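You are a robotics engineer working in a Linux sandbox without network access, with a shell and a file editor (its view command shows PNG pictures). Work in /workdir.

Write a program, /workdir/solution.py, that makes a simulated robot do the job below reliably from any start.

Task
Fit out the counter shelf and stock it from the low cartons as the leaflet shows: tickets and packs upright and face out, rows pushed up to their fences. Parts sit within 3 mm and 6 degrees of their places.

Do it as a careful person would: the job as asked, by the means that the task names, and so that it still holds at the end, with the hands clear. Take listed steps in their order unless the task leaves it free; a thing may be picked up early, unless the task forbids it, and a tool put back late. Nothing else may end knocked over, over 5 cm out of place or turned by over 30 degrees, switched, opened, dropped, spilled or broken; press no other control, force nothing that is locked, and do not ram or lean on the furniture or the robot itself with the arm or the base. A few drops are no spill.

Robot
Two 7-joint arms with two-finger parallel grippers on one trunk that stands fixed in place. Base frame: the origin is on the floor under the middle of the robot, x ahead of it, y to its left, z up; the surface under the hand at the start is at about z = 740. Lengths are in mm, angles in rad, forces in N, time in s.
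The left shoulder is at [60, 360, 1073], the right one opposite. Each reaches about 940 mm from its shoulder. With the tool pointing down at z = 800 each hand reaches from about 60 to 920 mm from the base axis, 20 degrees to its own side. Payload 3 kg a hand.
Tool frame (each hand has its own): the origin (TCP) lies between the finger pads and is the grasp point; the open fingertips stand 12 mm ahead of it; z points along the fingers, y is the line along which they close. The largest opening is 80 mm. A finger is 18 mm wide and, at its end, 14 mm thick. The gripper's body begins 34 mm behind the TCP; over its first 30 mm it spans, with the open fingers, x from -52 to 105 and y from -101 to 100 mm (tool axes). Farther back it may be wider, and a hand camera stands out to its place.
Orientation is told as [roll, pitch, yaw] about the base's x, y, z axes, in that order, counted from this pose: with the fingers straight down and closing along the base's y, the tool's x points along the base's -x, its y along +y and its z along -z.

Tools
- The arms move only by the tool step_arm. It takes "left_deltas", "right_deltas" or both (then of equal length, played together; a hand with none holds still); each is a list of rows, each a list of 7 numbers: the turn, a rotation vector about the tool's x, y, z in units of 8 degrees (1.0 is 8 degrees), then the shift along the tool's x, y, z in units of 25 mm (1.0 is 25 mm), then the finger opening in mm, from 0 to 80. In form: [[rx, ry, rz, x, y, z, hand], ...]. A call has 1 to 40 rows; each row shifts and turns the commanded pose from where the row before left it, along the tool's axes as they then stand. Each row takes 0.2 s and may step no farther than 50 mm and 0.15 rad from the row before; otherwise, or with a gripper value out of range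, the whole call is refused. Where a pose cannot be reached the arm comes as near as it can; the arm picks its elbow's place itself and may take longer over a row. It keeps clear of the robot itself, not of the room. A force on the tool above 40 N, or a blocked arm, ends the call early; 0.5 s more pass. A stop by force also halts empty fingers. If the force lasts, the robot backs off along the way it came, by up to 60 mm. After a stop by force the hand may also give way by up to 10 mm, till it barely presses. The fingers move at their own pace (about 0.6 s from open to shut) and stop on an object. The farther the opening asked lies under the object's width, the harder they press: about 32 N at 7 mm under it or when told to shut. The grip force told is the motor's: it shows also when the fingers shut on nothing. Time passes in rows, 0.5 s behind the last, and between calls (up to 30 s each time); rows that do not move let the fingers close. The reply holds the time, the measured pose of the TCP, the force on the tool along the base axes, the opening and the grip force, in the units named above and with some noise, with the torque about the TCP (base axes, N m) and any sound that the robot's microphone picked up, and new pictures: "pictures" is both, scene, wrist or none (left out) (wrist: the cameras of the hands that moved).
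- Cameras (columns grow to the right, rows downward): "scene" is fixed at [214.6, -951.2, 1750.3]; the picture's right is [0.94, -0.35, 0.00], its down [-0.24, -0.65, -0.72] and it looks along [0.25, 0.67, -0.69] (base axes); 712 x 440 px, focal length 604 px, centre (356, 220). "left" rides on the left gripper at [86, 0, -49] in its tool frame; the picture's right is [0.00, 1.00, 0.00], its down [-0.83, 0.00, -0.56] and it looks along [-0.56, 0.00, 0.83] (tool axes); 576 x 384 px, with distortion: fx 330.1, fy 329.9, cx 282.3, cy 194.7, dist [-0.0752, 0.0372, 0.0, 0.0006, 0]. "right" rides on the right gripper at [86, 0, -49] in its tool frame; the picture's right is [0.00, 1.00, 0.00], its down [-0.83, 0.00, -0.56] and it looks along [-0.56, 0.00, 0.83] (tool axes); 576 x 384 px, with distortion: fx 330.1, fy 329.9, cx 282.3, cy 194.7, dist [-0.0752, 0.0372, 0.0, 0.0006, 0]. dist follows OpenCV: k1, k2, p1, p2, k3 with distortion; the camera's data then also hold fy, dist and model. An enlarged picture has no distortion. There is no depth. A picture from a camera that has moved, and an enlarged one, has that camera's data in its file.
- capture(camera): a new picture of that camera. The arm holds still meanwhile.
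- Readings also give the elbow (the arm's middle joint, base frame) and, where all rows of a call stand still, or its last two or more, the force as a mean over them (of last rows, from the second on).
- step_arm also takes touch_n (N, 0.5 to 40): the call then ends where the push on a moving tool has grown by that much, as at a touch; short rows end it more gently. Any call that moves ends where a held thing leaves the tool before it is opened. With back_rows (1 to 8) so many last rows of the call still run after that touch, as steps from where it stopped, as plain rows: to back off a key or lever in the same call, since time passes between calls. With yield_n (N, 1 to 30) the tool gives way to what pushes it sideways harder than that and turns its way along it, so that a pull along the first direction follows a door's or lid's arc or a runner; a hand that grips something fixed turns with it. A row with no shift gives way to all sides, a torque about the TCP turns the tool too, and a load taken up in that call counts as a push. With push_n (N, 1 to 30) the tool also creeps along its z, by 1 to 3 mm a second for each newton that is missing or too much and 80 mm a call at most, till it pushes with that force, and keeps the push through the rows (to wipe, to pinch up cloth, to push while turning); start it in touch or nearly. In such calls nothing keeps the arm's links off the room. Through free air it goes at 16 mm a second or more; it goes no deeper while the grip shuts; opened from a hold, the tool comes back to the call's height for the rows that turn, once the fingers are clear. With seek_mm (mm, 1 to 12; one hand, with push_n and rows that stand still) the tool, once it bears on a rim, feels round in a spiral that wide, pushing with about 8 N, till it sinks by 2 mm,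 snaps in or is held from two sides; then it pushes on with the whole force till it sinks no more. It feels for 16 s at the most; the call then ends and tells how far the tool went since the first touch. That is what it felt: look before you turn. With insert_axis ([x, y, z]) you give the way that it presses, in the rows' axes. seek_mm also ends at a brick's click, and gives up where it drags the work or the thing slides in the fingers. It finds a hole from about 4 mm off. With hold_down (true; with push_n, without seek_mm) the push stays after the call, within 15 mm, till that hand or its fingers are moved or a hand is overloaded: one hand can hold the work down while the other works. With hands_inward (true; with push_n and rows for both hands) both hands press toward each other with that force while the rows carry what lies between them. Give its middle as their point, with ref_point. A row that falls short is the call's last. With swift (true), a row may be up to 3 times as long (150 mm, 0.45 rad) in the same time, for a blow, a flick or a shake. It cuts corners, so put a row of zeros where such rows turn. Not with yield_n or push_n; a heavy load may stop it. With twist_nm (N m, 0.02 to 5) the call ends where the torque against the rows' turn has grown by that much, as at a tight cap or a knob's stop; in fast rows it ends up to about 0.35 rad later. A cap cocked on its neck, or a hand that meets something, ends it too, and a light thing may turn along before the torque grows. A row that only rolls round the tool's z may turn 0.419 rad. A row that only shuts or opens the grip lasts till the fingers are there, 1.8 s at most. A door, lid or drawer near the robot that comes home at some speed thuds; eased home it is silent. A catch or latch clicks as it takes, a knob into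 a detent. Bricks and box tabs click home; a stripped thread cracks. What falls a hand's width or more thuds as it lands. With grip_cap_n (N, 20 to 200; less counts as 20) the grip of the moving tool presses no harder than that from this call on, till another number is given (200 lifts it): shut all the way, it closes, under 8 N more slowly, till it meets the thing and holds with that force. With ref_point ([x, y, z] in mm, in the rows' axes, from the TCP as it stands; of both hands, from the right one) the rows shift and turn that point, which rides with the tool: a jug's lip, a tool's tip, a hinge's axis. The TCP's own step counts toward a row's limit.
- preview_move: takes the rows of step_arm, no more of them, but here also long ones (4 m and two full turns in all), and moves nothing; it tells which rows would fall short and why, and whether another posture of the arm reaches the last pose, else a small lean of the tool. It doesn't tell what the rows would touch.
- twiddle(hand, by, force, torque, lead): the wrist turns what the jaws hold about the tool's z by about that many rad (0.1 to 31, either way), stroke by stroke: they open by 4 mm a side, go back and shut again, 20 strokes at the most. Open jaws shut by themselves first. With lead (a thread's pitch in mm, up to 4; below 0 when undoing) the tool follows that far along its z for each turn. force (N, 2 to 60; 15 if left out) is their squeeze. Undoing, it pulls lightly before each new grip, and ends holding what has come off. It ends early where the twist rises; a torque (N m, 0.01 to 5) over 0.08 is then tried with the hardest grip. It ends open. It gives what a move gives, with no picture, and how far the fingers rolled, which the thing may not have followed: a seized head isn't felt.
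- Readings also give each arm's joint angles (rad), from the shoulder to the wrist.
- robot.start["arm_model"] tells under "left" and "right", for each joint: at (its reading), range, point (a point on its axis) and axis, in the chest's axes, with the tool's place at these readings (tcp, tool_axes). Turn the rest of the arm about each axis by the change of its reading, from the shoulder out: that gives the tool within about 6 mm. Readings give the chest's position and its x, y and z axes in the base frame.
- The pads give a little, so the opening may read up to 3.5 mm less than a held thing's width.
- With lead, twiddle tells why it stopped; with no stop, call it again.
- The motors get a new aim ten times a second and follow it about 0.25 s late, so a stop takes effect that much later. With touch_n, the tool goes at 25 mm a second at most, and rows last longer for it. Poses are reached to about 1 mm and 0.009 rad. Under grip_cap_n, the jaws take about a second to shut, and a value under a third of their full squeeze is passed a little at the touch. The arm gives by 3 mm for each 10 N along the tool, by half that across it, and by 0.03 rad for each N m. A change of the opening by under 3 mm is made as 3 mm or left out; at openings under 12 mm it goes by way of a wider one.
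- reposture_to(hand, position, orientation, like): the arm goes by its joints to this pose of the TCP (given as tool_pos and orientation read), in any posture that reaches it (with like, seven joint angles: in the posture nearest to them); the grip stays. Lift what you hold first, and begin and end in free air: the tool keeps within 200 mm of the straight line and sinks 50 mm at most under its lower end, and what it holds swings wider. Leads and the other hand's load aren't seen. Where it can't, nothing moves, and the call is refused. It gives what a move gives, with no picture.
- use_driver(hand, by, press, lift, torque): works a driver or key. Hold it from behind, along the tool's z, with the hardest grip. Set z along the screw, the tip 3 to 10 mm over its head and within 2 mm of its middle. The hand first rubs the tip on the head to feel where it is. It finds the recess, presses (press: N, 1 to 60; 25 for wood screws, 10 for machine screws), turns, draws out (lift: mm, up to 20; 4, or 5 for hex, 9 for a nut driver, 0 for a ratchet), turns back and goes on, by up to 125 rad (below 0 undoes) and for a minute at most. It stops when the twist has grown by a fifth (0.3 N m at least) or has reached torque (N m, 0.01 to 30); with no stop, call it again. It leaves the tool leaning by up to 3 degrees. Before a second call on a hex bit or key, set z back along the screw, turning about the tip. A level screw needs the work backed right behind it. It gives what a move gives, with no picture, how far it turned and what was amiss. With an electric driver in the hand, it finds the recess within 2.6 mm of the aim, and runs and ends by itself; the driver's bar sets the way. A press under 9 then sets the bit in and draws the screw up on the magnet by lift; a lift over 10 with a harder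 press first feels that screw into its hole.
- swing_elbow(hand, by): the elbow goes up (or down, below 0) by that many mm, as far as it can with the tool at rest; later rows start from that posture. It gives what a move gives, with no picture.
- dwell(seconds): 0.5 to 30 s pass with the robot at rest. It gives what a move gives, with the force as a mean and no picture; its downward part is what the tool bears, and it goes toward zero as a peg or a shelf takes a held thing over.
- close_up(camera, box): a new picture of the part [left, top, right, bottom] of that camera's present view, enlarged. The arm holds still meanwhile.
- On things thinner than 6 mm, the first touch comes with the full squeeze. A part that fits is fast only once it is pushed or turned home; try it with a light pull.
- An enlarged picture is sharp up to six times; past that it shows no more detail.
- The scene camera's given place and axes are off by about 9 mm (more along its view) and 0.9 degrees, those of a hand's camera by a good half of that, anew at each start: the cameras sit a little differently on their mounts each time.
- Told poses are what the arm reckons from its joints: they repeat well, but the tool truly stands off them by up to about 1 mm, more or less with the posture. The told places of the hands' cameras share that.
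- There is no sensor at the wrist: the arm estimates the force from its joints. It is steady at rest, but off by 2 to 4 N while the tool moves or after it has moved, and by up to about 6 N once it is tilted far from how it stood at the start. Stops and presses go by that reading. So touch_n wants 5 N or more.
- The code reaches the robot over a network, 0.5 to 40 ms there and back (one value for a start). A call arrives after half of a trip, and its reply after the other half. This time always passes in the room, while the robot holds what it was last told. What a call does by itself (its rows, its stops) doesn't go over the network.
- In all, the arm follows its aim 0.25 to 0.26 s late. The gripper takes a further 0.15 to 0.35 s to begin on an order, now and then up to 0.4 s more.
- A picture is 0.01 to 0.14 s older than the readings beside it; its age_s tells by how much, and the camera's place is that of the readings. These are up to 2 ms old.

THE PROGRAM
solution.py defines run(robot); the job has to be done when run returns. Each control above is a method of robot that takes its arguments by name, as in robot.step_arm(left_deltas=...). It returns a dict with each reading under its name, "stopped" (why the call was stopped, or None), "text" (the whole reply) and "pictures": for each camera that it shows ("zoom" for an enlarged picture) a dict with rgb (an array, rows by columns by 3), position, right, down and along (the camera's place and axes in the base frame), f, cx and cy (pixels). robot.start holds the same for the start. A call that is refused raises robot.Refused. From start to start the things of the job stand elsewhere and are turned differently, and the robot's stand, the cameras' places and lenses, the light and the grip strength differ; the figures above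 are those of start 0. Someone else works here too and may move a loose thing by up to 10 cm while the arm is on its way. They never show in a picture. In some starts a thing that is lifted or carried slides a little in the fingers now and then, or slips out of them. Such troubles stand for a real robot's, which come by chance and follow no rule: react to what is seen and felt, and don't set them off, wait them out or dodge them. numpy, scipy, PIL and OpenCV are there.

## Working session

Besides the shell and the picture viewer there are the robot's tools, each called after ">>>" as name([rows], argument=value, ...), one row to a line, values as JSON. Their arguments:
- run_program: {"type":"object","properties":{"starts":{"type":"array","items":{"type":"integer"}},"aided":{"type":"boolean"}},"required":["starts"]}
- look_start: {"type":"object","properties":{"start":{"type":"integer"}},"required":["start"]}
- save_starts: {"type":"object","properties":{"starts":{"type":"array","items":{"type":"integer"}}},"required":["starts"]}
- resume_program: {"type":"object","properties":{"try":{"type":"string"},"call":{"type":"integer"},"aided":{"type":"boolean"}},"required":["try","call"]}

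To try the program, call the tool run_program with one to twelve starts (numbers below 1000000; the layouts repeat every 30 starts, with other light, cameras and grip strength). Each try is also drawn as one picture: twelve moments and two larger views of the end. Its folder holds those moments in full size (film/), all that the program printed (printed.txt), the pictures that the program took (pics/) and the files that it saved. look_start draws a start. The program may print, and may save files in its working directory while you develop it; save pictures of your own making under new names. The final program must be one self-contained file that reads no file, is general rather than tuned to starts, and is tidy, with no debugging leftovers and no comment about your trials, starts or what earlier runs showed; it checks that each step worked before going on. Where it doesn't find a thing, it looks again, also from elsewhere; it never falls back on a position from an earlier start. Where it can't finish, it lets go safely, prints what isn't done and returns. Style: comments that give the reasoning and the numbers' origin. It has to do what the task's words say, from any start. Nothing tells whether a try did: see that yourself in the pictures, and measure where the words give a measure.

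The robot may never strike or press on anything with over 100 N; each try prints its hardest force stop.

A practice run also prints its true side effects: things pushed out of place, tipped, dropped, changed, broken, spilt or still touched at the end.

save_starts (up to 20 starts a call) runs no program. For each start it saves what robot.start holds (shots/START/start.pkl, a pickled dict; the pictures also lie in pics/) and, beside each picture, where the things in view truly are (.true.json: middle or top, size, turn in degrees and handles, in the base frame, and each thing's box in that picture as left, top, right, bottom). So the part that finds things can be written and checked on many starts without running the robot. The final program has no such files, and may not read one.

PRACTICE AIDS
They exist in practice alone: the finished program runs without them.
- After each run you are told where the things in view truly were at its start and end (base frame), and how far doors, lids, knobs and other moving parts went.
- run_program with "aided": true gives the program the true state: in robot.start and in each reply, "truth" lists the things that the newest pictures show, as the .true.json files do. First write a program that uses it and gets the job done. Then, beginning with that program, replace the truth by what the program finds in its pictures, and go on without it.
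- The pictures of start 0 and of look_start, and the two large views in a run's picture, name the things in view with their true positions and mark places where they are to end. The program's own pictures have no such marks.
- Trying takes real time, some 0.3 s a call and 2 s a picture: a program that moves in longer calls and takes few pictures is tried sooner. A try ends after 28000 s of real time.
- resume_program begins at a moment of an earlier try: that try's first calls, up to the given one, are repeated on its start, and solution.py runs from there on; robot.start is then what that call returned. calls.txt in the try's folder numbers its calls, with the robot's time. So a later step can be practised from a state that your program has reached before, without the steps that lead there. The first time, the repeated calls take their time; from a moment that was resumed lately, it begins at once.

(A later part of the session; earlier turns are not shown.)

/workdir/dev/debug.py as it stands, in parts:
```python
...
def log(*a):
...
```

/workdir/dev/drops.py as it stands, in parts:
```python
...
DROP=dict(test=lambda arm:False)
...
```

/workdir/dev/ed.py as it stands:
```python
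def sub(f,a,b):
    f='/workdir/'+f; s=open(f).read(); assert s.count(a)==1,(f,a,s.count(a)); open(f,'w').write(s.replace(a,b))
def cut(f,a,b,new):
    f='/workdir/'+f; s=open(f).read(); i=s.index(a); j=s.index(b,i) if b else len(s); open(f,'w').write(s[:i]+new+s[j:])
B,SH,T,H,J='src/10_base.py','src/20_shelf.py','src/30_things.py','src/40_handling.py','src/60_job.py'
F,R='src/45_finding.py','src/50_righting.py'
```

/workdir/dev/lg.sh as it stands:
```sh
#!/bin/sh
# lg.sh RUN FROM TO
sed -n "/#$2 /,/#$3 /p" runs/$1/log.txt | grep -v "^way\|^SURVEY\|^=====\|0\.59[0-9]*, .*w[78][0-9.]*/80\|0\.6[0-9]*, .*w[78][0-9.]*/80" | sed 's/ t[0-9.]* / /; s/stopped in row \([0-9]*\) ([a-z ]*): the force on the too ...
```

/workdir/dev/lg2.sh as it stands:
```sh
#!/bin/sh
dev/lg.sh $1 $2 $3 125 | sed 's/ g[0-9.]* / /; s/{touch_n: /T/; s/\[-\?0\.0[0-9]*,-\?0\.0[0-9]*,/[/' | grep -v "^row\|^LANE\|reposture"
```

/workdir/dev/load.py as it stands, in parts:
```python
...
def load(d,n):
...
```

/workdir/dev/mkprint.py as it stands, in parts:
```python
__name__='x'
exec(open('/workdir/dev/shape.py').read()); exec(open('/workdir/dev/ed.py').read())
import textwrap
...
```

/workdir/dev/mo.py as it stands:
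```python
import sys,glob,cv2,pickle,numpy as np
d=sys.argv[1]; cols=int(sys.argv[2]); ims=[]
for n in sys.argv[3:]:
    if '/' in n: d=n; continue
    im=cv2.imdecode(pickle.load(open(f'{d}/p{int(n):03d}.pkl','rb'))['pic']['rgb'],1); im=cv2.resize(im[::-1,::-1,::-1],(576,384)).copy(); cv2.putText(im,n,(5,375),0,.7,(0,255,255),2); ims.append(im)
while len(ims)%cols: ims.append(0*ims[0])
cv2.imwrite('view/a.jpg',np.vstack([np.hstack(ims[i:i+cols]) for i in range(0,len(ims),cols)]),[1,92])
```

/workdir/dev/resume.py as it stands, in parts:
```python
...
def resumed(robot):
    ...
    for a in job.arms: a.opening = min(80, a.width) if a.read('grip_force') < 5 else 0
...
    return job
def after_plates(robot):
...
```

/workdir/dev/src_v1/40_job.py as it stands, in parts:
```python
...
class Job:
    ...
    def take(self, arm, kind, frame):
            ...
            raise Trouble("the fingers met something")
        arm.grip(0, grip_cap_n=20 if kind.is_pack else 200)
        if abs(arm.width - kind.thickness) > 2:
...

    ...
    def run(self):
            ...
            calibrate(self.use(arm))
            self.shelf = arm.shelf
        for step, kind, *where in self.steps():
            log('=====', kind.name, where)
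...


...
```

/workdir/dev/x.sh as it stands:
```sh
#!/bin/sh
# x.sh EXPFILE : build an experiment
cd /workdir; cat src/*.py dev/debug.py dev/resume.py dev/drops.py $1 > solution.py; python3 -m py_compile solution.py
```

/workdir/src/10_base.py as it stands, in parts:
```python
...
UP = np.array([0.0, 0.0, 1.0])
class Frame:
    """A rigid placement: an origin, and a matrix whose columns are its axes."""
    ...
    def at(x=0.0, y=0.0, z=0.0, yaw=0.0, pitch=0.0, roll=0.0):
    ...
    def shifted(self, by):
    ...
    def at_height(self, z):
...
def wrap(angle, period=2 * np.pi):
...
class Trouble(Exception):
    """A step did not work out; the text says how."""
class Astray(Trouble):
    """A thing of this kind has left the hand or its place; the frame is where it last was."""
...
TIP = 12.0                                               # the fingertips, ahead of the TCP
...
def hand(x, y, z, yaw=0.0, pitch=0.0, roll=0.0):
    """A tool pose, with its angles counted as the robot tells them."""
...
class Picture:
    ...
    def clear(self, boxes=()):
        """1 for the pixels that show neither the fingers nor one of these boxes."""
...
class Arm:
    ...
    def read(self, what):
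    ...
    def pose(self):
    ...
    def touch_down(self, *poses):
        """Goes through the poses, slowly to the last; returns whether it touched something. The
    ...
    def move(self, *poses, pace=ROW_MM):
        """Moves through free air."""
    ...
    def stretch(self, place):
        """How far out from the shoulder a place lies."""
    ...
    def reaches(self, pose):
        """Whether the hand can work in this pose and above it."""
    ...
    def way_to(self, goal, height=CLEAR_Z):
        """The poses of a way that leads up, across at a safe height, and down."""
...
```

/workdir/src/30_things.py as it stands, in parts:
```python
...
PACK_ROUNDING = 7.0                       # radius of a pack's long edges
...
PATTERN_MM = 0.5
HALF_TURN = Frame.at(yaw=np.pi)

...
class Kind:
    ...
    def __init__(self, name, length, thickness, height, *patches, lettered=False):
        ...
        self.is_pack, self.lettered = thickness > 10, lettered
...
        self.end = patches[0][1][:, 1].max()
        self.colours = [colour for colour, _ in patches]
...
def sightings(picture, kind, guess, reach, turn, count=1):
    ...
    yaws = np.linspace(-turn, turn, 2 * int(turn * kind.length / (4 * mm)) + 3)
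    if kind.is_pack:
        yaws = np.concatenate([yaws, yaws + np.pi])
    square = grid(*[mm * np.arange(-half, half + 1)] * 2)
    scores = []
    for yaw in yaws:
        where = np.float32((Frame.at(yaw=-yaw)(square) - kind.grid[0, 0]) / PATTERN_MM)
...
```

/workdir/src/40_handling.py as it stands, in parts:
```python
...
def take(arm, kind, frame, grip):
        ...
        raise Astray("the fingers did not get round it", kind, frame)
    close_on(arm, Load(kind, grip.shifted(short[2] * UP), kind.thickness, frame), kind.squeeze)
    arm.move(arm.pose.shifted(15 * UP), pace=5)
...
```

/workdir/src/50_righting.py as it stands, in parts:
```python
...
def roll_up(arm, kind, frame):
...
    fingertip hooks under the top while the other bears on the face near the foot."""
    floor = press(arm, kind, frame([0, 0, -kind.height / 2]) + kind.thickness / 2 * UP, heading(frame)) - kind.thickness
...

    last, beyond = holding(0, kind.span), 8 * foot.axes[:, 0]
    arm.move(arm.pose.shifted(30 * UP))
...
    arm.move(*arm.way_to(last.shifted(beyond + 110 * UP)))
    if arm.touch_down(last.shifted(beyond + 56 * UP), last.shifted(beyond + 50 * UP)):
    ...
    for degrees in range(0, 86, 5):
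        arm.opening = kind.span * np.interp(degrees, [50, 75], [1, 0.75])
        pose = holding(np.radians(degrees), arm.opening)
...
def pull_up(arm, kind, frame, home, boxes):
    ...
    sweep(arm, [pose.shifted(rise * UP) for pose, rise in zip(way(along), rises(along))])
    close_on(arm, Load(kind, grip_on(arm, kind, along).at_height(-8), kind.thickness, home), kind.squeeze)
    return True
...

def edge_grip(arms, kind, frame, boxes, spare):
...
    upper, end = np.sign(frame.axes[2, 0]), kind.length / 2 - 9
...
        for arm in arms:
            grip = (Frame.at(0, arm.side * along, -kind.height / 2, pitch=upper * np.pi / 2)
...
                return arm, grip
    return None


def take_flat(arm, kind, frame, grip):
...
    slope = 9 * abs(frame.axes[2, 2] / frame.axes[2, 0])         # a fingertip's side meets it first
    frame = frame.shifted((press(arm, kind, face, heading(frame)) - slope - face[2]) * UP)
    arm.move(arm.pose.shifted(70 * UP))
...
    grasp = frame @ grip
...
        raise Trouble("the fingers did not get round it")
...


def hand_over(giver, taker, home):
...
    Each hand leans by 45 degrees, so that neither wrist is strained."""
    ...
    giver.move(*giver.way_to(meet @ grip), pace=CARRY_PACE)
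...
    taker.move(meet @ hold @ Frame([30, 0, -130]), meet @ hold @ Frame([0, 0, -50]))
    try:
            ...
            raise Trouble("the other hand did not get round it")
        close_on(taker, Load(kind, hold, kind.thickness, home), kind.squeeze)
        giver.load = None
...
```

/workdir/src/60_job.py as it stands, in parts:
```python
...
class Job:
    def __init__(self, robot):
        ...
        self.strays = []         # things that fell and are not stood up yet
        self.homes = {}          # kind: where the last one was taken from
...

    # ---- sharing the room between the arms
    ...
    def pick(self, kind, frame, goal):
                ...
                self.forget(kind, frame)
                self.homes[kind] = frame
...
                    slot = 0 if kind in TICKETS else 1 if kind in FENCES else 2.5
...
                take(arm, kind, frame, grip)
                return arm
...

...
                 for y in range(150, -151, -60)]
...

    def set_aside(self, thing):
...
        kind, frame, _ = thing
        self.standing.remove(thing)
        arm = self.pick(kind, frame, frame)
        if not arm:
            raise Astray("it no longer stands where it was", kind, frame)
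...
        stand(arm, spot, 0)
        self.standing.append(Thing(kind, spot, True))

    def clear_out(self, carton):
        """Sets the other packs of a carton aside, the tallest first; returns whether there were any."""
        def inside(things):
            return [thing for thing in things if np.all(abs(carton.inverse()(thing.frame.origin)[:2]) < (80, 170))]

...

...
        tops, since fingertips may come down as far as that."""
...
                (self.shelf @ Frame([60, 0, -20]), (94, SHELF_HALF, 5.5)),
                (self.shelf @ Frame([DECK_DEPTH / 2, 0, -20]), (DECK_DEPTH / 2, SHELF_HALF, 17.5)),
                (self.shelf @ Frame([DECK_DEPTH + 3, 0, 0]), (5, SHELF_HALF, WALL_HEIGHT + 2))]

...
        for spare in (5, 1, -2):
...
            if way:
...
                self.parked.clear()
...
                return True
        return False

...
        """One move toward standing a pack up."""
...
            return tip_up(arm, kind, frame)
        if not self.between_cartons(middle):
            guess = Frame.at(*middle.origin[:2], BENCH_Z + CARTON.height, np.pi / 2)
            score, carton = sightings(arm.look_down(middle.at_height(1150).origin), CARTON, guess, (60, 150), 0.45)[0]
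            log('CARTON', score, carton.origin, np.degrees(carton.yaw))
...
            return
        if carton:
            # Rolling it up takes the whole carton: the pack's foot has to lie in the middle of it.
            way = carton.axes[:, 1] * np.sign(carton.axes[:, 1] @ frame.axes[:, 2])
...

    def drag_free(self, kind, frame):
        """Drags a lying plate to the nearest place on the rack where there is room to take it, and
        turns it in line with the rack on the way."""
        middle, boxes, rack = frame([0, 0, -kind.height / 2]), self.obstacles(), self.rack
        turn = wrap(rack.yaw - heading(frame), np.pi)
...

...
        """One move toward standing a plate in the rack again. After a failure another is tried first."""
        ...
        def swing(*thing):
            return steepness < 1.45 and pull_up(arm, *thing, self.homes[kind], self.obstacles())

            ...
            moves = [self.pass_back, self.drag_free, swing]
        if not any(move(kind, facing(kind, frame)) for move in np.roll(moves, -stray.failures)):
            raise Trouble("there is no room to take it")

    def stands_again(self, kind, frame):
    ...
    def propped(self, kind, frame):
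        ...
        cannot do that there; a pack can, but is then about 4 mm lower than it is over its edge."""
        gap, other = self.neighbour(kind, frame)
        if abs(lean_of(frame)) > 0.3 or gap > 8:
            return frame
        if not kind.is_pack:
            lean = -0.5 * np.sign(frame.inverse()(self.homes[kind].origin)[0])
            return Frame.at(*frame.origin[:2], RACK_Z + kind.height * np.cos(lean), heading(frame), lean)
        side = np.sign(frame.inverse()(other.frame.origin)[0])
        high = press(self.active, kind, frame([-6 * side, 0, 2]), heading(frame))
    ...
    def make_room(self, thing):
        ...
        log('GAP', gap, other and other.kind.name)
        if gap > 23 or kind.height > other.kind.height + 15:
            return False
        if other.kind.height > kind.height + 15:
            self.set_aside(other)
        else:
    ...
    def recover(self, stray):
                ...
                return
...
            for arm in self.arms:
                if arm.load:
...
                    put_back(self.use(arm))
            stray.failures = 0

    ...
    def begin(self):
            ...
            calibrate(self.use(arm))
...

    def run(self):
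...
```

View /workdir/runs/053_start77/film.png

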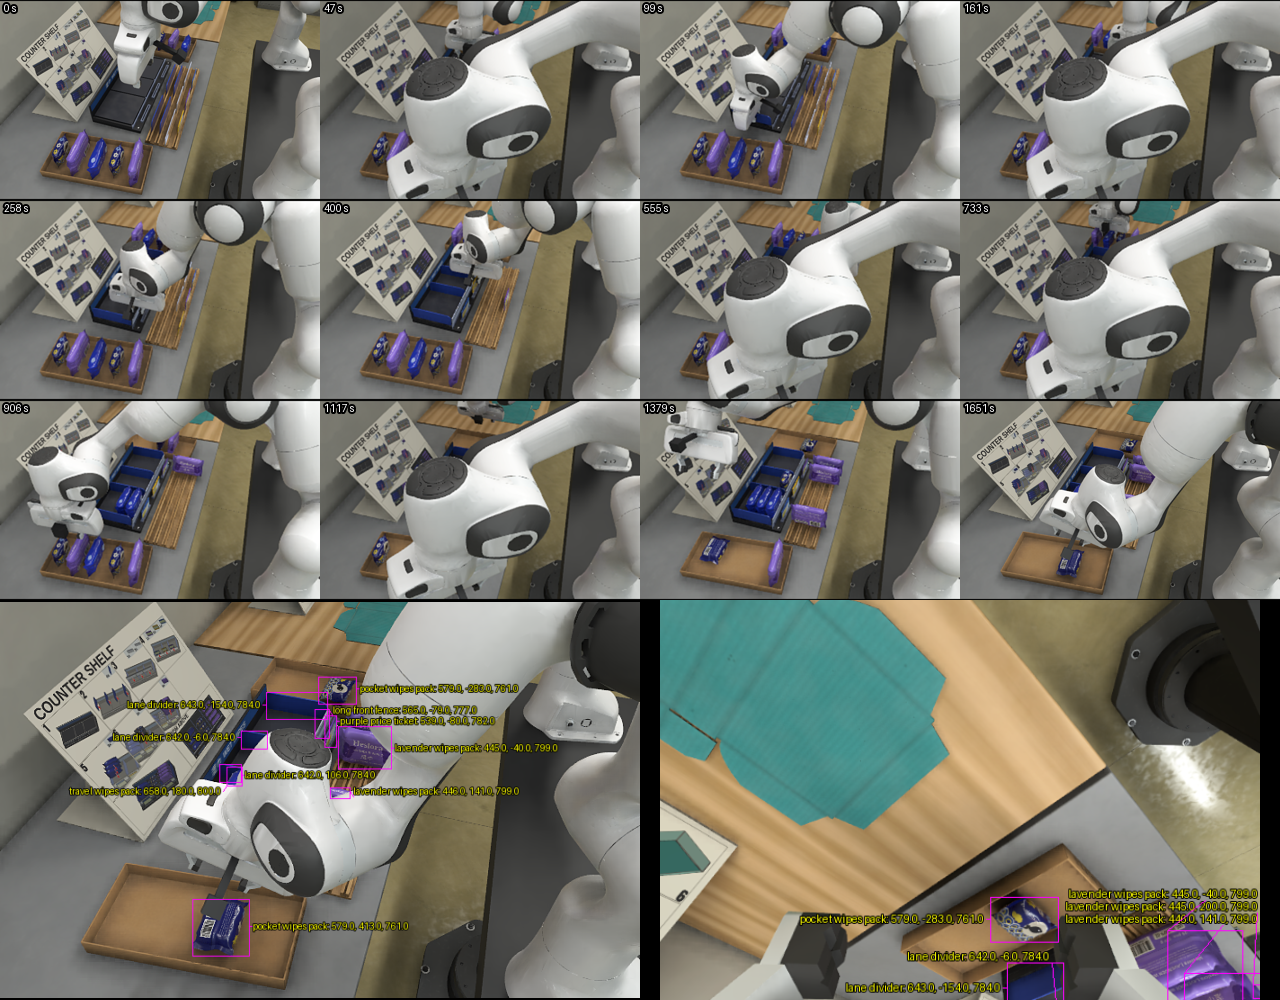

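```bash
cd /workdir && cat > /tmp/e1.py <<'EOF'
exec(open('dev/ed.py').read())
cut(R,"def edge_grip(","def hand_over(",'''def edge_grip(arms, kind, frame, boxes, spare):
    """An arm and its grip on a lying thing's top and foot, with so much room to spare between the
    fingers and the boxes; or None. The grip leaves enough of the thing free for the other hand."""
    upper, end = np.sign(frame.axes[2, 0]), kind.length / 2 - 9
    alongs = [HANDS_APART / 2] if kind.is_pack else np.arange(HANDS_APART - end, end, 4)
    for along in sorted(alongs, key=lambda along: abs(along - HANDS_APART / 2)):
        for arm in arms:
            grip = (Frame.at(0, arm.side * along, -kind.height / 2, pitch=upper * np.pi / 2)
                    @ hand(0, 0, max(1, TIP - kind.thickness / 2), -arm.side * np.pi / 2))
            if arm.reaches(frame @ grip) and not clearance(frame @ grip, kind.span + 2 * spare, boxes):
                return arm, grip
    return None


def take_flat(arm, kind, frame, grip):
    """Takes a lying thing by its top and foot, after a touch has told its height exactly."""
    face = frame([0, 0, -kind.height / 2]) + kind.thickness / 2 / abs(frame.axes[2, 0]) * UP
    slope = 9 * abs(frame.axes[2, 2] / frame.axes[2, 0])         # a fingertip's side meets it first
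    frame = frame.shifted((press(arm, kind, face, heading(frame)) - slope - face[2]) * UP)
    arm.move(arm.pose.shifted(70 * UP))
    arm.opening = kind.span
    grasp = frame @ grip
    above = grasp @ Frame([0, 0, -7 - kind.thickness])
    arm.move(*arm.way_to(above.shifted(50 * UP), 0))
    arm.touch_down(above, grasp)
    if np.linalg.norm(arm.pose.origin - grasp.origin) > 2.5 + 3 * kind.is_pack:
        raise Trouble("the fingers did not get round it")
    close_on(arm, Load(kind, grip, kind.height, frame), GENTLE)


''')
sub(R,'"""Passes a plate that is held by its edges to the other hand, which takes it by its faces.','"""Passes a thing that is held by top and foot to the other hand, which takes it by its faces.')
sub(R,"    taker.opening = 24\n","    taker.opening = kind.thickness + 21\n")
sub(R,"Load(kind, hold, kind.thickness, home), 200)","Load(kind, hold, kind.thickness, home), kind.squeeze)")
sub(R,"kind.thickness, home), 200)","kind.thickness, home), kind.squeeze)")
sub(H,"20 if kind.is_pack else 200)","kind.squeeze)")
sub(T,"PATTERN_MM = 0.5\n","GENTLE, FIRM = 20, 200                    # the lowest cap on the grip's force, and none\nPATTERN_MM = 0.5\n")
sub(T,"        self.end = patches","        self.squeeze = GENTLE if self.is_pack else FIRM\n        self.span = 80 if self.is_pack else height + 8       # the opening that goes round top and foot\n        self.end = patches")
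sub(R,'''"""Stands a lying pack up on its foot. The tallest does not fit between the fingers, so one
    fingertip''','''"""Stands a lying pack up on its foot, if it is too tall to fit between the fingers: one
    fingertip''')
sub(R,"    spread = min(80, np.hypot(kind.height - 9.5, rise))\n","")
sub(R,"holding(0, spread)","holding(0, kind.span)")
sub(R,"    arm.opening = spread\n","    arm.opening = kind.span\n")
sub(R,"arm.opening = spread * np","arm.opening = kind.span * np")

sub(J,"        self.homes = {}          # kind: where the last one was taken from\n","        self.homes = {}          # kind: where the last one was taken from\n        self.rack = None         # the rack's middle line, at its floor\n")
sub(J,"""                self.homes[kind] = frame
                take(""","""                self.homes[kind] = frame
                if not kind.is_pack and not self.on_shelf(frame):
                    slot = 0 if kind in TICKETS else 1 if kind in FENCES else 2.5
                    self.rack = Frame.at(*frame.origin[:2], RACK_Z, wrap(frame.yaw, np.pi)) @ Frame([(1.5 - slot) * SLOT_PITCH, 0, 0])
                take(""")
sub(J,"            self.shelf = arm.shelf\n","            self.shelf, self.rack = arm.shelf, (arm.shelf @ Frame([RACK_X, 0, 0])).at_height(RACK_Z)\n")
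cut(J,"    def set_aside(self, thing):","    def clear_out(self",'''    def free_spot(self, arm, kind):
        """A place for a pack on the rack, which is empty by now."""
        spots = [arm.shelf @ Frame.at(RACK_X, arm.side * y, kind.height + RAILS_Z - DECK_Z, arm.side * np.pi / 2)
                 for y in range(150, -151, -60)]
        return min(spots, key=lambda spot: (depth_in(spot([[0, 0, -40]]), self.boxes()),
                                            not arm.reaches(spot @ grip_on(arm, kind, HANDS_APART / 2))))

    def set_aside(self, thing):
        """Moves a pack out of its carton."""
        kind, frame, _ = thing
        self.standing.remove(thing)
        arm = self.pick(kind, frame, frame)
        if not arm:
            raise Astray("it no longer stands where it was", kind, frame)
        spot = self.free_spot(arm, kind)
        stand(arm, spot, 0)
        self.standing.append(Thing(kind, spot, True))

''')
cut(J,"    def right_pack(self","    def drag_free(self",'''    def obstacles(self, carton=None):
        """The boxes that fingers must keep out of. Those of the floors end a little under their
        tops, since fingertips may come down as far as that."""
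        walls = [(carton @ Frame([x * 79, y * 159, 0]), (82 - 79 * abs(x), 162 - 159 * abs(y), 2))
                 for x, y in ((1, 0), (-1, 0), (0, 1), (0, -1)) if carton]
        return [*self.boxes(), *fittings(self.shelf), *walls,
                (Frame(), (2000, 2000, BENCH_Z - 2.5)), (self.rack, (RACK_HALF, 260, RAILS_Z - RACK_Z - 2.5)),
                (self.shelf @ Frame([60, 0, -20]), (94, SHELF_HALF, 5.5)),
                (self.shelf @ Frame([DECK_DEPTH / 2, 0, -20]), (DECK_DEPTH / 2, SHELF_HALF, 17.5)),
                (self.shelf @ Frame([DECK_DEPTH + 3, 0, 0]), (5, SHELF_HALF, WALL_HEIGHT + 2))]

    def pass_back(self, kind, frame, carton=None):
        """Takes a lying thing by its top and foot, if there is room, and passes it to the other hand."""
        arms = sorted(self.arms, key=lambda arm: arm.stretch(frame))
        for spare in (5, 1, -2):
            way = edge_grip(arms, kind, frame, self.obstacles(carton), spare)
            if way:
                giver, grip = way
                taker = arms[giver is arms[0]]
                take_flat(self.use(giver), kind, frame, grip)
                self.parked.clear()
                hand_over(giver, taker, self.free_spot(taker, kind) if kind.is_pack else self.homes[kind])
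                return True
        return False

    def right_pack(self, kind, frame, stray):
        """One move toward standing a pack up."""
        arm, middle, carton = self.active, frame @ Frame([0, 0, -kind.height / 2]), None
        if abs(lean_of(frame)) < 0.9 and stray.moves < 3:
            return tip_up(arm, kind, frame)
        if not self.between_cartons(middle):
            guess = Frame.at(*middle.origin[:2], BENCH_Z + CARTON.height, np.pi / 2)
            score, carton = sightings(arm.look_down(middle.at_height(1150).origin), CARTON, guess, (60, 150), 0.45)[0]
            log('CARTON', score, carton.origin, np.degrees(carton.yaw))
            carton = carton if score > 0.05 else None
        fits = kind.height < kind.span
        if fits and not stray.failures % 2 and self.pass_back(kind, facing(kind, frame), carton):
            return
        if carton:
            # Rolling it up takes the whole carton: the pack's foot has to lie in the middle of it.
            way = carton.axes[:, 1] * np.sign(carton.axes[:, 1] @ frame.axes[:, 2])
            shift = (carton.origin + (kind.height / 2 + 8) * way * (not fits) - middle.origin) * [1, 1, 0]
            if self.clear_out(carton):
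                return
            if np.linalg.norm(shift) > 12:
                press(arm, kind, middle.origin + kind.thickness / 2 * UP, heading(frame))
                turn = Frame.at(yaw=wrap(carton.yaw + np.pi / 2 - heading(frame), np.pi))
                return drag(arm, Frame(arm.pose.origin + shift, turn.axes @ arm.pose.axes))
        if fits or self.on_shelf(middle):
            raise Trouble("there is no room to take it")
        roll_up(arm, kind, frame)
        self.use(None)

''')
sub(J,"self.obstacles(kind), self.rack(kind)","self.obstacles(), self.rack")
sub(J,"self.homes[kind], self.obstacles(kind))","self.homes[kind], self.obstacles())")
sub(J,"def right_plate(self, kind, frame, failures):","def right_plate(self, kind, frame, stray):")
sub(J,"""np.roll(moves, -failures)):
            raise Trouble("there is no room to take it")
        for arm in self.arms:
            if arm.load:
                put_back(self.use(arm))
                return self.homes[kind]
        return frame
""","""np.roll(moves, -stray.failures)):
            raise Trouble("there is no room to take it")
""")
sub(J,"""            if kind.is_pack:
                self.right_pack(kind, frame, stray.moves)
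            else:
                stray.frame = self.right_plate(kind, frame, stray.failures) @ Frame([0, 0, -kind.height / 2])
""","""            (self.right_pack if kind.is_pack else self.right_plate)(kind, frame, stray)
            for arm in self.arms:
                if arm.load:
                    stray.frame = arm.load.home
                    put_back(self.use(arm))
""")
sub('dev/resume.py',"    job.shelf = job.arms[1].shelf\n","    job.shelf = job.arms[1].shelf; job.rack=(job.shelf @ Frame([RACK_X, 0, 0])).at_height(RACK_Z)\n")
EOF
python3 /tmp/e1.py
cat > dev/exp18.py <<'EOF'
def run(robot):
    job=after_plates(robot)
    todo=[]
    DROP['test']=lambda arm: bool(todo) and todo.pop()
    DROP['tilt']=(.42,.55)
    for kind,x,y in STEPS[10:16]:
        todo[:]=[True]
        p=job.do(kind,x,y)
        if p: print('FAILED',p); break
ATTEMPTS=3; MOVES=7
EOF
dev/x.sh dev/exp18.py; python3 - <<'EOF'
import json,glob
d=json.load(open(sorted(glob.glob('/workdir/shots/16/**/*scene*.true.json',recursive=True))[0])); d=d if isinstance(d,list) else d.get('things',d)
print({t['name'] for t in d})
EOF
```

```text
{'lane divider', 'blue price ticket', 'short front fence', 'pocket wipes pack', 'lavender wipes pack', 'yellow price ticket', 'purple price ticket', 'travel wipes pack', 'long front fence'}
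```

>>> resume_program(try="048_start77", call=315, aided=true)

```text
start 77: the program ran to its end; ended at 952 s after 145 calls; force stops 0; side effects: none; picture: runs/054_start77/film.png
truly, at the start (base frame, mm): lane divider middle [464.0, 173.0, 774.0], turned -89.0 degrees; lane divider middle [467.0, -27.0, 774.0], turned -89.0 degrees; lane divider middle [495.0, 173.0, 774.0], turned -89.0 degrees; lane divider middle [498.0, -27.0, 774.0], turned -89.0 degrees; long front fence middle [432.0, 221.0, 767.0], turned -89.0 degrees; blue price ticket middle [405.0, -53.0, 771.0], turned -89.0 degrees; short front fence middle [434.0, 72.0, 767.0], turned -89.0 degrees; yellow price ticket middle [401.0, 197.0, 771.0], turned -89.0 degrees; long front fence middle [436.0, -77.0, 767.0], turned -89.0 degrees; purple price ticket middle [403.0, 72.0, 771.0], turned -89.0 degrees; lavender wipes pack middle [494.0, 404.0, 787.0], turned -82.0 degrees; pocket wipes pack middle [557.0, 411.0, 777.0], turned -86.0 degrees; travel wipes pack middle [619.0, 418.0, 776.0], turned -83.0 degrees; lavender wipes pack middle [682.0, 424.0, 787.0], turned 95.0 degrees; pocket wipes pack middle [744.0, 431.0, 777.0], turned -82.0 degrees; travel wipes pack middle [493.0, -279.0, 776.0], turned -90.0 degrees
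truly, at the end (base frame, mm): lane divider middle [642.0, 254.0, 784.0], turned 0.0 degrees; lane divider middle [643.0, -154.0, 784.0], turned -180.0 degrees; lane divider middle [642.0, 106.0, 784.0], turned 0.0 degrees; lane divider middle [642.0, -6.0, 784.0], turned -180.0 degrees; long front fence middle [564.0, 180.0, 777.0], turned -90.0 degrees; blue price ticket middle [540.0, 180.0, 781.0], turned -90.0 degrees; short front fence middle [565.0, 50.0, 777.0], turned -90.0 degrees; yellow price ticket middle [540.0, 51.0, 781.0], turned -90.0 degrees; long front fence middle [565.0, -79.0, 777.0], turned -90.0 degrees; purple price ticket middle [539.0, -80.0, 782.0], turned -90.0 degrees; lavender wipes pack middle [494.0, 404.0, 787.0], turned -82.0 degrees; pocket wipes pack middle [557.0, 411.0, 777.0], turned -86.0 degrees; travel wipes pack middle [625.0, 418.0, 776.0], turned -84.0 degrees; lavender wipes pack middle [683.0, 424.0, 787.0], turned 96.0 degrees; pocket wipes pack middle [745.0, 431.0, 777.0], turned -82.0 degrees; travel wipes pack middle [585.0, 179.0, 800.0], turned -90.0 degrees
truly, parts that move: teal sample box lid flap turns from 90 (shut) to 0 (open) degrees: 0 at the start, 0 to 0 on the way, 0 at the end

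 333 travel pack drop; L344:t0
 367 travel pack it slipped out of the fingers; L378:t0
 410 travel pack drop; L421:t27 L436:t0
 442 travel pack the fingers did not get round it; L453:t0
 459 travel pack the fingers did not get round it;FAILED the fingers did not get round it
```

```bash
cd /workdir; dev/lg2.sh 054_start77 410 461 | cut -c1-140 | grep -v "^placed\|^HELD"
```

```text
#410 l n3 [618.9,418.8,889.6] [0.513,0.003,-1.44] F[0.8,1.8,-0.1] w43.9/44  
ASTRAY drop
#411 l n1 [618.9,419.1,898.8] [0.511,0.003,-1.44] F[0.5,0.8,0.5] w43.9/44  
  L421 0.67/0.46 [640 422 782] [ 7  0 25] err [1 1 4] y7 t27
#422 l n19 [641.5,422.4,869.8] [0.117] F[1.4,2.0,1.7] w31.9/32  
#423 l n1 [641.3,422.4,839.5] [0.115] F[0.7,1.1,0.2] w31.9/32 T7} 
#424 l n14 [641.7,423.3,824.4] [0.115] F[-0.4,2.8,1.5] w31.7/32 T5.5} TOUCH10
TIP 25.160150865081174 23.749494492866763 813.1774175374769
#425 l n16 [611.8,418.9,821.3] [0.114] F[1.8,0.2,2.4] w31.9/32 {push_n: 5} 
#426 l n6 [611.5,419.1,840.0] [0.114] F[1.0,2.0,-0.5] w31.9/32  
  L436 0.92/0.25 [624 419 773] [6 0 2] err [-1  1 -3] y6 t0
see travel pack 438 0.57 [624.72 419.25 805.07] 7.2 err [-0.28  1.25 -2.93] yaw 6.0 tilt 0
GAP 23.34732968178207 lavender pack
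see travel pack 440 0.56 [624.7  418.99 808.  ] 7.2 err [-0.3   0.99  0.  ] yaw 6.0 tilt 0
#441 l n7 [624.9,420.1,863.0] [-1.447] F[1.2,1.1,-0.3] w42.0/43  
#442 l n2 [626.0,419.6,808.2] [-1.447] F[1.7,0.5,0.7] w41.8/43 T8} TOUCH2
ASTRAY the fingers did not get round it
#443 l n8 [625.8,420.1,899.7] [-1.447] F[1.9,1.1,0.2] w42.0/43  
  L453 0.96/0.26 [625 419 773] [6 0 0] err [ 0  1 -3] y6 t0
see travel pack 455 0.58 [624.63 419.5  805.23] 7.4 err [-0.37  1.5  -2.77] yaw 6.0 tilt 0
GAP 23.417845603063142 lavender pack
see travel pack 457 0.56 [624.75 419.09 808.  ] 7.1 err [-0.25  1.09  0.  ] yaw 6.0 tilt 0
#458 l n7 [625.7,420.2,863.1] [-1.449] F[0.7,1.7,-0.2] w42.0/43  
#459 l n2 [625.6,419.6,807.8] [-1.45] F[0.1,3.3,0.0] w41.8/43 T8} TOUCH2
ASTRAY the fingers did not get round it
#460 l n8 [625.8,419.4,899.6] [-1.451] F[-0.3,1.9,0.8] w42.0/43  
```

```bash
cd /workdir && cat > /tmp/e1.py <<'EOF'
exec(open('dev/ed.py').read())
sub(J,"""        if gap > 23 or kind.height > other.kind.height + 15:
            return False
        if other.kind.height > kind.height + 15:
""","""        if kind is LAVENDER and gap < 27 and other.kind is not LAVENDER or gap > 25 + 2 * (other and other.kind is LAVENDER or 0):
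            return False
        if other.kind is LAVENDER and kind is not LAVENDER:
""")
cut(J,"        gap, other = self.neighbour(kind, frame)\n        log('GAP'","            self.set_aside(other)","""        gap, other = self.neighbour(kind, frame)
        log('GAP', gap, other and other.kind.name)
        taller = other.kind.height - kind.height if other else 0
        if gap > np.interp(taller, [-20, 0, 20], [-5, 25, 27.5]):      # a finger widens upward
            return False
        if taller > 10:
""")
EOF
python3 /tmp/e1.py; sed -i 's/DROP\[.tilt.\]=(.42,.55)/DROP["tilt"]=(.5,.7)/' dev/exp18.py; dev/x.sh dev/exp18.py; sed -n '/def make_room/,/def recover/p' src/60_job.py
```

```text
    def make_room(self, thing):
        """Makes room for a finger beside a pack, if that is needed; returns whether it was. A taller
        neighbour is set aside, and from any other the pack is drawn away by its end."""
        kind, frame, _ = thing
        gap, other = self.neighbour(kind, frame)
        log('GAP', gap, other and other.kind.name)
        taller = other.kind.height - kind.height if other else 0
        if gap > np.interp(taller, [-20, 0, 20], [-5, 25, 27.5]):      # a finger widens upward
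            return False
        if taller > 10:
            self.set_aside(other)
        else:
            x, y, _ = frame.inverse()(other.frame.origin)
            along = np.clip(y - np.copysign(other.kind.length / 2 - 3, y), -kind.length / 3, kind.length / 3)
            shift = -np.sign(x) * (28 - gap) * frame.axes[:, 0]
            slide(self.use(self.worker(frame)), kind, frame, along, shift)
            self.standing[self.standing.index(thing)] = Thing(kind, frame.shifted(shift), True)
        return True

    def recover(self, stray):
```

>>> resume_program(try="048_start77", call=315, aided=true)

```text
start 77: the program ran to its end; ended at 1635 s after 427 calls; force stops 0; side effects: none; picture: runs/055_start77/film.png
truly, at the start (base frame, mm): lane divider middle [464.0, 173.0, 774.0], turned -89.0 degrees; lane divider middle [467.0, -27.0, 774.0], turned -89.0 degrees; lane divider middle [495.0, 173.0, 774.0], turned -89.0 degrees; lane divider middle [498.0, -27.0, 774.0], turned -89.0 degrees; long front fence middle [432.0, 221.0, 767.0], turned -89.0 degrees; blue price ticket middle [405.0, -53.0, 771.0], turned -89.0 degrees; short front fence middle [434.0, 72.0, 767.0], turned -89.0 degrees; yellow price ticket middle [401.0, 197.0, 771.0], turned -89.0 degrees; long front fence middle [436.0, -77.0, 767.0], turned -89.0 degrees; purple price ticket middle [403.0, 72.0, 771.0], turned -89.0 degrees; lavender wipes pack middle [494.0, 404.0, 787.0], turned -82.0 degrees; pocket wipes pack middle [557.0, 411.0, 777.0], turned -86.0 degrees; travel wipes pack middle [619.0, 418.0, 776.0], turned -83.0 degrees; lavender wipes pack middle [682.0, 424.0, 787.0], turned 95.0 degrees; pocket wipes pack middle [744.0, 431.0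, 777.0], turned -82.0 degrees; travel wipes pack middle [493.0, -279.0, 776.0], turned -90.0 degrees
truly, at the end (base frame, mm): lane divider middle [642.0, 254.0, 784.0], turned 0.0 degrees; lane divider middle [643.0, -154.0, 784.0], turned -180.0 degrees; lane divider middle [642.0, 106.0, 784.0], turned 0.0 degrees; lane divider middle [642.0, -6.0, 784.0], turned -180.0 degrees; long front fence middle [564.0, 180.0, 777.0], turned -90.0 degrees; blue price ticket middle [540.0, 180.0, 781.0], turned -90.0 degrees; short front fence middle [565.0, 50.0, 777.0], turned -90.0 degrees; yellow price ticket middle [542.0, 51.0, 781.0], turned -90.0 degrees; long front fence middle [565.0, -79.0, 777.0], turned -90.0 degrees; purple price ticket middle [539.0, -80.0, 782.0], turned -90.0 degrees; lavender wipes pack middle [445.0, 141.0, 799.0], turned 0.0 degrees; pocket wipes pack middle [491.0, 62.0, 798.0], turned -175.0 degrees; travel wipes pack middle [658.0, 179.0, 800.0], turned -90.0 degrees; lavender wipes pack middle [447.0, 201.0, 799.0], turned 0.0 degrees; pocket wipes pack middle [439.0, 97.0, 789.0], turned 26.0 degrees; travel wipes pack middle [584.0, 180.0, 800.0], turned -90.0 degrees
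truly, parts that move: teal sample box lid flap turns from 90 (shut) to 0 (open) degrees: 0 at the start, 0 to 0 on the way, 0 at the end; teal sample box left lid wing turns from 90 (shut) to 0 (open) degrees: 0 at the start, 0 to 0 on the way, 0 at the end; teal sample box lid turns from 90 (shut) to 0 (open) degrees: 0 at the start, 0 to 0 on the way, 0 at the end; teal sample box left back ear turns from 90 (shut) to 0 (open) degrees: 0 at the start, 0 to 0 on the way, 0 at the end; teal sample box back wall turns from 90 (shut) to 0 (open) degrees: -0 at the start, -0 to -0 on the way, -0 at the end; teal sample box right lid wing turns from 90 (shut) to 0 (open) degrees: 0 at the start, 0 to 0 on the way, 0 at the end; teal sample box left side turns from 90 (shut) to 0 (open) degrees: 0 at the start, 0 to 0 on the way, 0 at the end

 333 travel pack drop; L344:t0
 380 travel pack drop; L391:t90 L433:t90 L467:t0
 497 travel pack drop; L508:t0
 554 pocket pack drop; L565:t90 L605:t90 L642:t0? L652:tNone? L662:tNone? L674:tNone? L686:t0? 686 it is lost;
 701 pocket pack the fingers did not get round it; L712:t90 712 there is no room to take it; L723:t0
 741 pocket pack the fingers did not get round it;FAILED the fingers did not get round it
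```

```bash
cd /workdir; dev/lg2.sh 055_start77 433 470 | cut -c1-125 | grep -v "^placed\|^HELD"; echo ...;  dev/lg2.sh 055_start77 605 655 | cut -c1-125 | grep -v "^placed\|^HELD"; python3 dev/mo.py runs/055_start77 2 634 636 >/dev/null
```

```text
  L433 1.25/0.22 [ 662 -286  761] [ -1   0 -89] err [-1 -1 -1] y-1 t90
CARTON 0.33780428767204285 [ 618.81 -283.97  772.  ] 88.2974727043469
#436 r n18 [662.3,-285.3,870.1] [-0.021] F[0.0,0.4,0.3] w32.1/32  
#437 r n2 [663.0,-286.0,803.9] [-0.021] F[1.1,-0.7,-1.1] w32.1/32 T7} 
#438 r n14 [663.3,-285.5,792.6] [-0.019] F[0.4,-0.1,-0.2] w32.1/32 T5.5} TOUCH8
#439 r n2 [663.0,-286.9,862.1] [-0.021] F[1.5,-0.5,0.2] w32.1/32  
#440 r n14 [663.1,-311.4,857.1] [1.557] F[3.2,1.2,-0.8] w79.6/80  
#441 r n2 [662.0,-312.9,805.8] [1.555] F[1.7,-0.1,-0.2] w79.6/80 T7} 
#442 r n22 [661.6,-312.4,764.7] [1.555] F[0.9,0.4,-0.8] w79.6/80 T5.5} 
#443 r n2 [661.6,-312.5,764.6] [1.555] F[0.7,0.4,-0.3] w64.2/0 {grip_cap_n: 20} 
#444 r n24 [404.4,-24.5,979.0] [0.783,0.0,0.002] F[0.4,-1.1,-0.5] w64.2/0  
#445 l n25 [457.1,32.5,1030.1] [0.789,-0.005,3.142] F[0.1,1.0,-2.4] w57.0/57  
#446 l n2 [457.7,-3.1,995.3] [0.786,0.003,3.141] F[1.0,0.4,-1.7] w57.0/57 T6} 
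#447 l n2 [458.0,-3.3,995.5] [0.778,0.002,-3.14] F[2.4,0.9,-2.2] w35.7/0 {grip_cap_n: 20} 
#448 r n2 [404.1,-24.4,978.6] [0.787,0.0,0.002] F[0.8,-2.4,2.2] w76.2/76  
#449 r n4 [364.4,-117.6,1070.4] [0.787,0.0,-0.002] F[-0.3,0.8,1.1] w76.2/76  
#450 r n14 [401.8,-619.6,1049.8] [0.805] F[0.9,0.9,-1.6] w76.2/76  
#452 l n1 [458.1,-3.1,994.6] [0.777,0.002,-3.14] F[3.0,1.9,-4.0] w35.7/0  
#453 l n29 [418.3,200.5,904.8] [0.004] F[2.2,1.9,-0.1] w35.7/0  
#454 l n2 [419.5,201.0,828.9] [0.0] F[1.0,1.1,-1.1] w35.7/0 T7} 
#455 l n10 [419.4,200.9,816.5] [0.002] F[-0.1,-0.2,1.3] w35.7/0 T5.5} TOUCH9
touch [ 0.18 -0.04  2.05]
#456 l n2 [419.5,200.9,816.4] [0.002] F[1.2,0.3,0.7] w38.8/39  
#457 l n7 [419.5,201.5,858.5] [0.002] F[-0.9,1.8,-0.3] w38.8/39  
  L467 0.96/0.39 [445 201 786] [90  0 -1] err [-1  0 -2] y90 t0
see travel pack 469 0.65 [444.79 200.8  817.85] 91.0 err [-1.21 -0.2  -2.15] yaw 90.0 tilt 0
GAP 146.25648631887012 pocket pack
...
  L605 1.03/0.00 [543 410 758] [  4   0 -95] err [ 0  0 -3] y4 t90
CARTON 0.32055485248565674 [618.93 416.77 772.  ] 96.07968689528906
#608 l n18 [543.4,411.2,869.9] [0.068] F[0.7,0.2,0.1] w25.1/25  
#609 l n2 [543.6,411.3,797.8] [0.068] F[-0.5,2.0,1.8] w25.1/25 T7} 
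#610 l n13 [545.1,412.0,790.7] [0.063] F[1.1,0.7,0.9] w25.1/25 T5.5} TOUCH7
#611 l n2 [544.8,411.2,860.7] [0.063] F[1.0,-0.6,0.7] w25.1/25  
#612 l n14 [539.1,436.9,852.9] [-1.508] F[0.7,1.3,0.3] w79.6/80  
#613 l n2 [538.5,436.9,802.7] [-1.505] F[2.0,1.3,-0.5] w79.6/80 T7} 
#614 l n21 [541.9,436.8,760.8] [-1.505] F[0.1,1.1,0.8] w79.6/80 T5.5} TOUCH21
#615 l n2 [542.0,436.6,760.8] [-1.505] F[0.7,1.5,1.2] w67.1/0 {grip_cap_n: 20} 
#616 l n40 [405.3,25.1,976.5] [-0.784,0.004,0.002] F[0.8,0.8,-3.2] w67.1/0  
#617 l n1 [405.6,25.4,976.4] [-0.784,0.005,0.0] F[0.7,0.7,-3.6] w67.1/0  
#618 r n25 [455.2,-31.1,1031.1] [-0.785,-0.003,-3.136] F[1.1,-1.5,2.3] w55.1/55  
#619 r n2 [456.3,4.2,995.9] [-0.787,0.004,3.14] F[0.0,-2.4,1.0] w55.1/55 T6} 
#620 r n2 [457.1,3.7,996.4] [-0.786,0.003,3.136] F[3.6,2.8,3.4] w34.0/0 {grip_cap_n: 20} 
#621 l n2 [406.1,25.3,976.7] [-0.784,0.005,0.005] F[1.4,-1.8,-1.8] w78.8/79  
#622 l n4 [366.5,117.2,1068.1] [-0.784,0.005,0.007] F[0.3,-1.7,-2.0] w78.8/79  
#623 l n14 [402.2,620.2,1050.2] [-0.805] F[0.0,0.8,0.6] w78.8/79  
#625 r n1 [456.7,3.3,995.8] [-0.782,0.006,3.136] F[1.0,-1.1,0.7] w34.0/0  
#626 r n29 [419.4,19.3,910.1] [0.005] F[0.0,-0.4,-0.2] w34.0/0  
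#627 r n2 [419.9,19.9,884.9] [0.003] F[-0.2,-1.0,0.5] w33.6/0 T7} TOUCH1
#628 r n37 [419.2,19.6,884.5] [0.003] F[0.6,0.4,-0.5] w33.6/0 T5.5} TOUCH3
touch [-0.15  0.43 68.6 ]
#629 r n2 [419.2,19.6,884.5] [0.003] F[0.5,0.3,-0.8] w36.7/37  
#630 r n7 [419.7,19.6,926.9] [0.005] F[0.0,0.3,-3.6] w36.7/37  
#631 r n17 [399.6,-620.6,1050.7] [0.797] F[-0.5,-1.8,-1.9] w36.7/37  
  L642 0.14/-0.16 [438  23 823] [-92   1  14] err [ -6   2 -32] y269 t0
  L652 0.11/0.08 [716  76 819] [173  45  20] 
```

View /workdir/view/a.jpg

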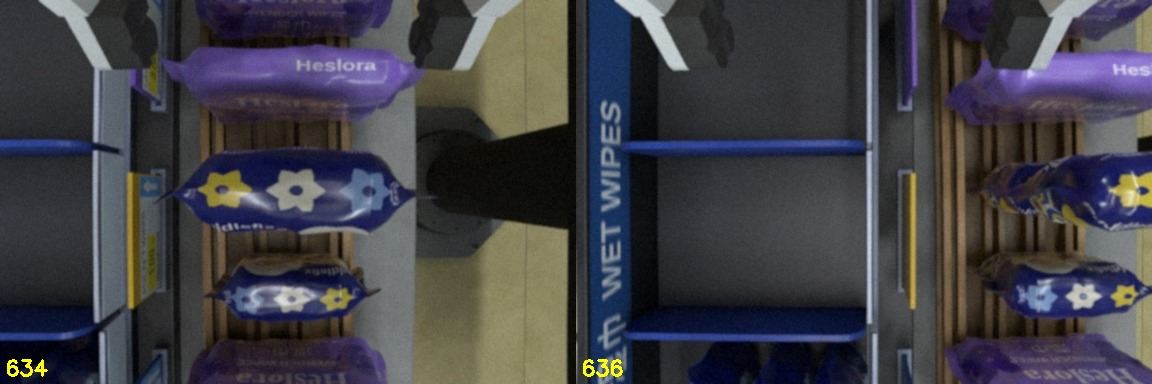

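```bash
cd /workdir && cat > /tmp/e1.py <<'EOF'
exec(open('dev/ed.py').read())
sub(J,"for y in range(150, -151, -60)]","for y in (150, 90, 30, -30, -90, -150, 210, -210)]")
sub(J,'''    def clear_out(self, carton):
        """Sets the other packs of a carton aside, the tallest first; returns whether there were any."""
''','''    def clear_out(self, carton, reach):
        """Sets aside the packs within this reach along a carton, the tallest first; returns whether
        there were any."""
''')
sub(J,"< (80, 170))]","< (80, reach))]")
sub(J,"            if self.clear_out(carton):\n","            if fits and self.clear_out(Frame(middle.origin, carton.axes), 125) or self.clear_out(carton, 170):\n")
EOF
python3 /tmp/e1.py; sed -i 's/STEPS\[10:16\]/STEPS[10:]/; s/todo\[:\]=\[True\]/todo[:]=[True]; DROP["tilt"]=(.15,.4) if kind is LAVENDER else (.45,.7)/' dev/exp18.py; dev/x.sh dev/exp18.py
```

```text
(no output)
```

>>> resume_program(try="048_start79", call=232, aided=true)

```text
start 79: the program ran to its end; ended at 954 s after 230 calls; force stops 0; side effects: none; picture: runs/056_start79/film.png
truly, at the start (base frame, mm): lane divider middle [463.0, 180.0, 774.0], turned -91.0 degrees; lane divider middle [460.0, -20.0, 774.0], turned -91.0 degrees; lane divider middle [494.0, 179.0, 774.0], turned -91.0 degrees; lane divider middle [491.0, -21.0, 774.0], turned -91.0 degrees; long front fence middle [433.0, 229.0, 767.0], turned -91.0 degrees; blue price ticket middle [398.0, -44.0, 771.0], turned -91.0 degrees; short front fence middle [431.0, 80.0, 767.0], turned -91.0 degrees; yellow price ticket middle [401.0, 206.0, 771.0], turned -91.0 degrees; long front fence middle [429.0, -69.0, 767.0], turned -91.0 degrees; purple price ticket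 middle [400.0, 81.0, 771.0], turned -91.0 degrees; lavender wipes pack middle [500.0, 493.0, 787.0], turned -99.0 degrees; pocket wipes pack middle [562.0, 482.0, 777.0], turned -103.0 degrees; travel wipes pack middle [623.0, 470.0, 776.0], turned -100.0 degrees; lavender wipes pack middle [685.0, 459.0, 787.0], turned 78.0 degrees; pocket wipes pack middle [747.0, 447.0, 777.0], turned -99.0 degrees; travel wipes pack middle [447.0, -246.0, 776.0], turned -89.0 degrees
truly, at the end (base frame, mm): lane divider middle [643.0, 304.0, 784.0], turned 0.0 degrees; lane divider middle [643.0, 44.0, 784.0], turned 0.0 degrees; lane divider middle [642.0, 156.0, 784.0], turned 0.0 degrees; lane divider middle [642.0, -104.0, 784.0], turned -180.0 degrees; long front fence middle [564.0, 231.0, 777.0], turned -90.0 degrees; blue price ticket middle [540.0, 230.0, 781.0], turned -90.0 degrees; short front fence middle [565.0, 99.0, 778.0], turned -90.0 degrees; yellow price ticket middle [540.0, 100.0, 782.0], turned -90.0 degrees; long front fence middle [565.0, -29.0, 777.0], turned -90.0 degrees; purple price ticket middle [540.0, -30.0, 782.0], turned -90.0 degrees; travel wipes pack middle [622.0, 228.0, 800.0], turned -90.0 degrees; travel wipes pack middle [442.0, -250.0, 773.0], turned -90.0 degrees; lavender wipes pack middle [445.0, 9.0, 799.0], turned 180.0 degrees; pocket wipes pack middle [446.0, 71.0, 789.0], turned 180.0 degrees; travel wipes pack middle [584.0, 229.0, 800.0], turned -90.0 degrees; lavender wipes pack middle [446.0, -52.0, 799.0], turned -180.0 degrees

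 250 travel pack drop; L261:tNone?
 297 travel pack drop; L308:t52 L323:t55 L349:t55 L375:t55 L393:t56 L411:t56 L429:t56FAILED it has fallen and could not be stood up
```

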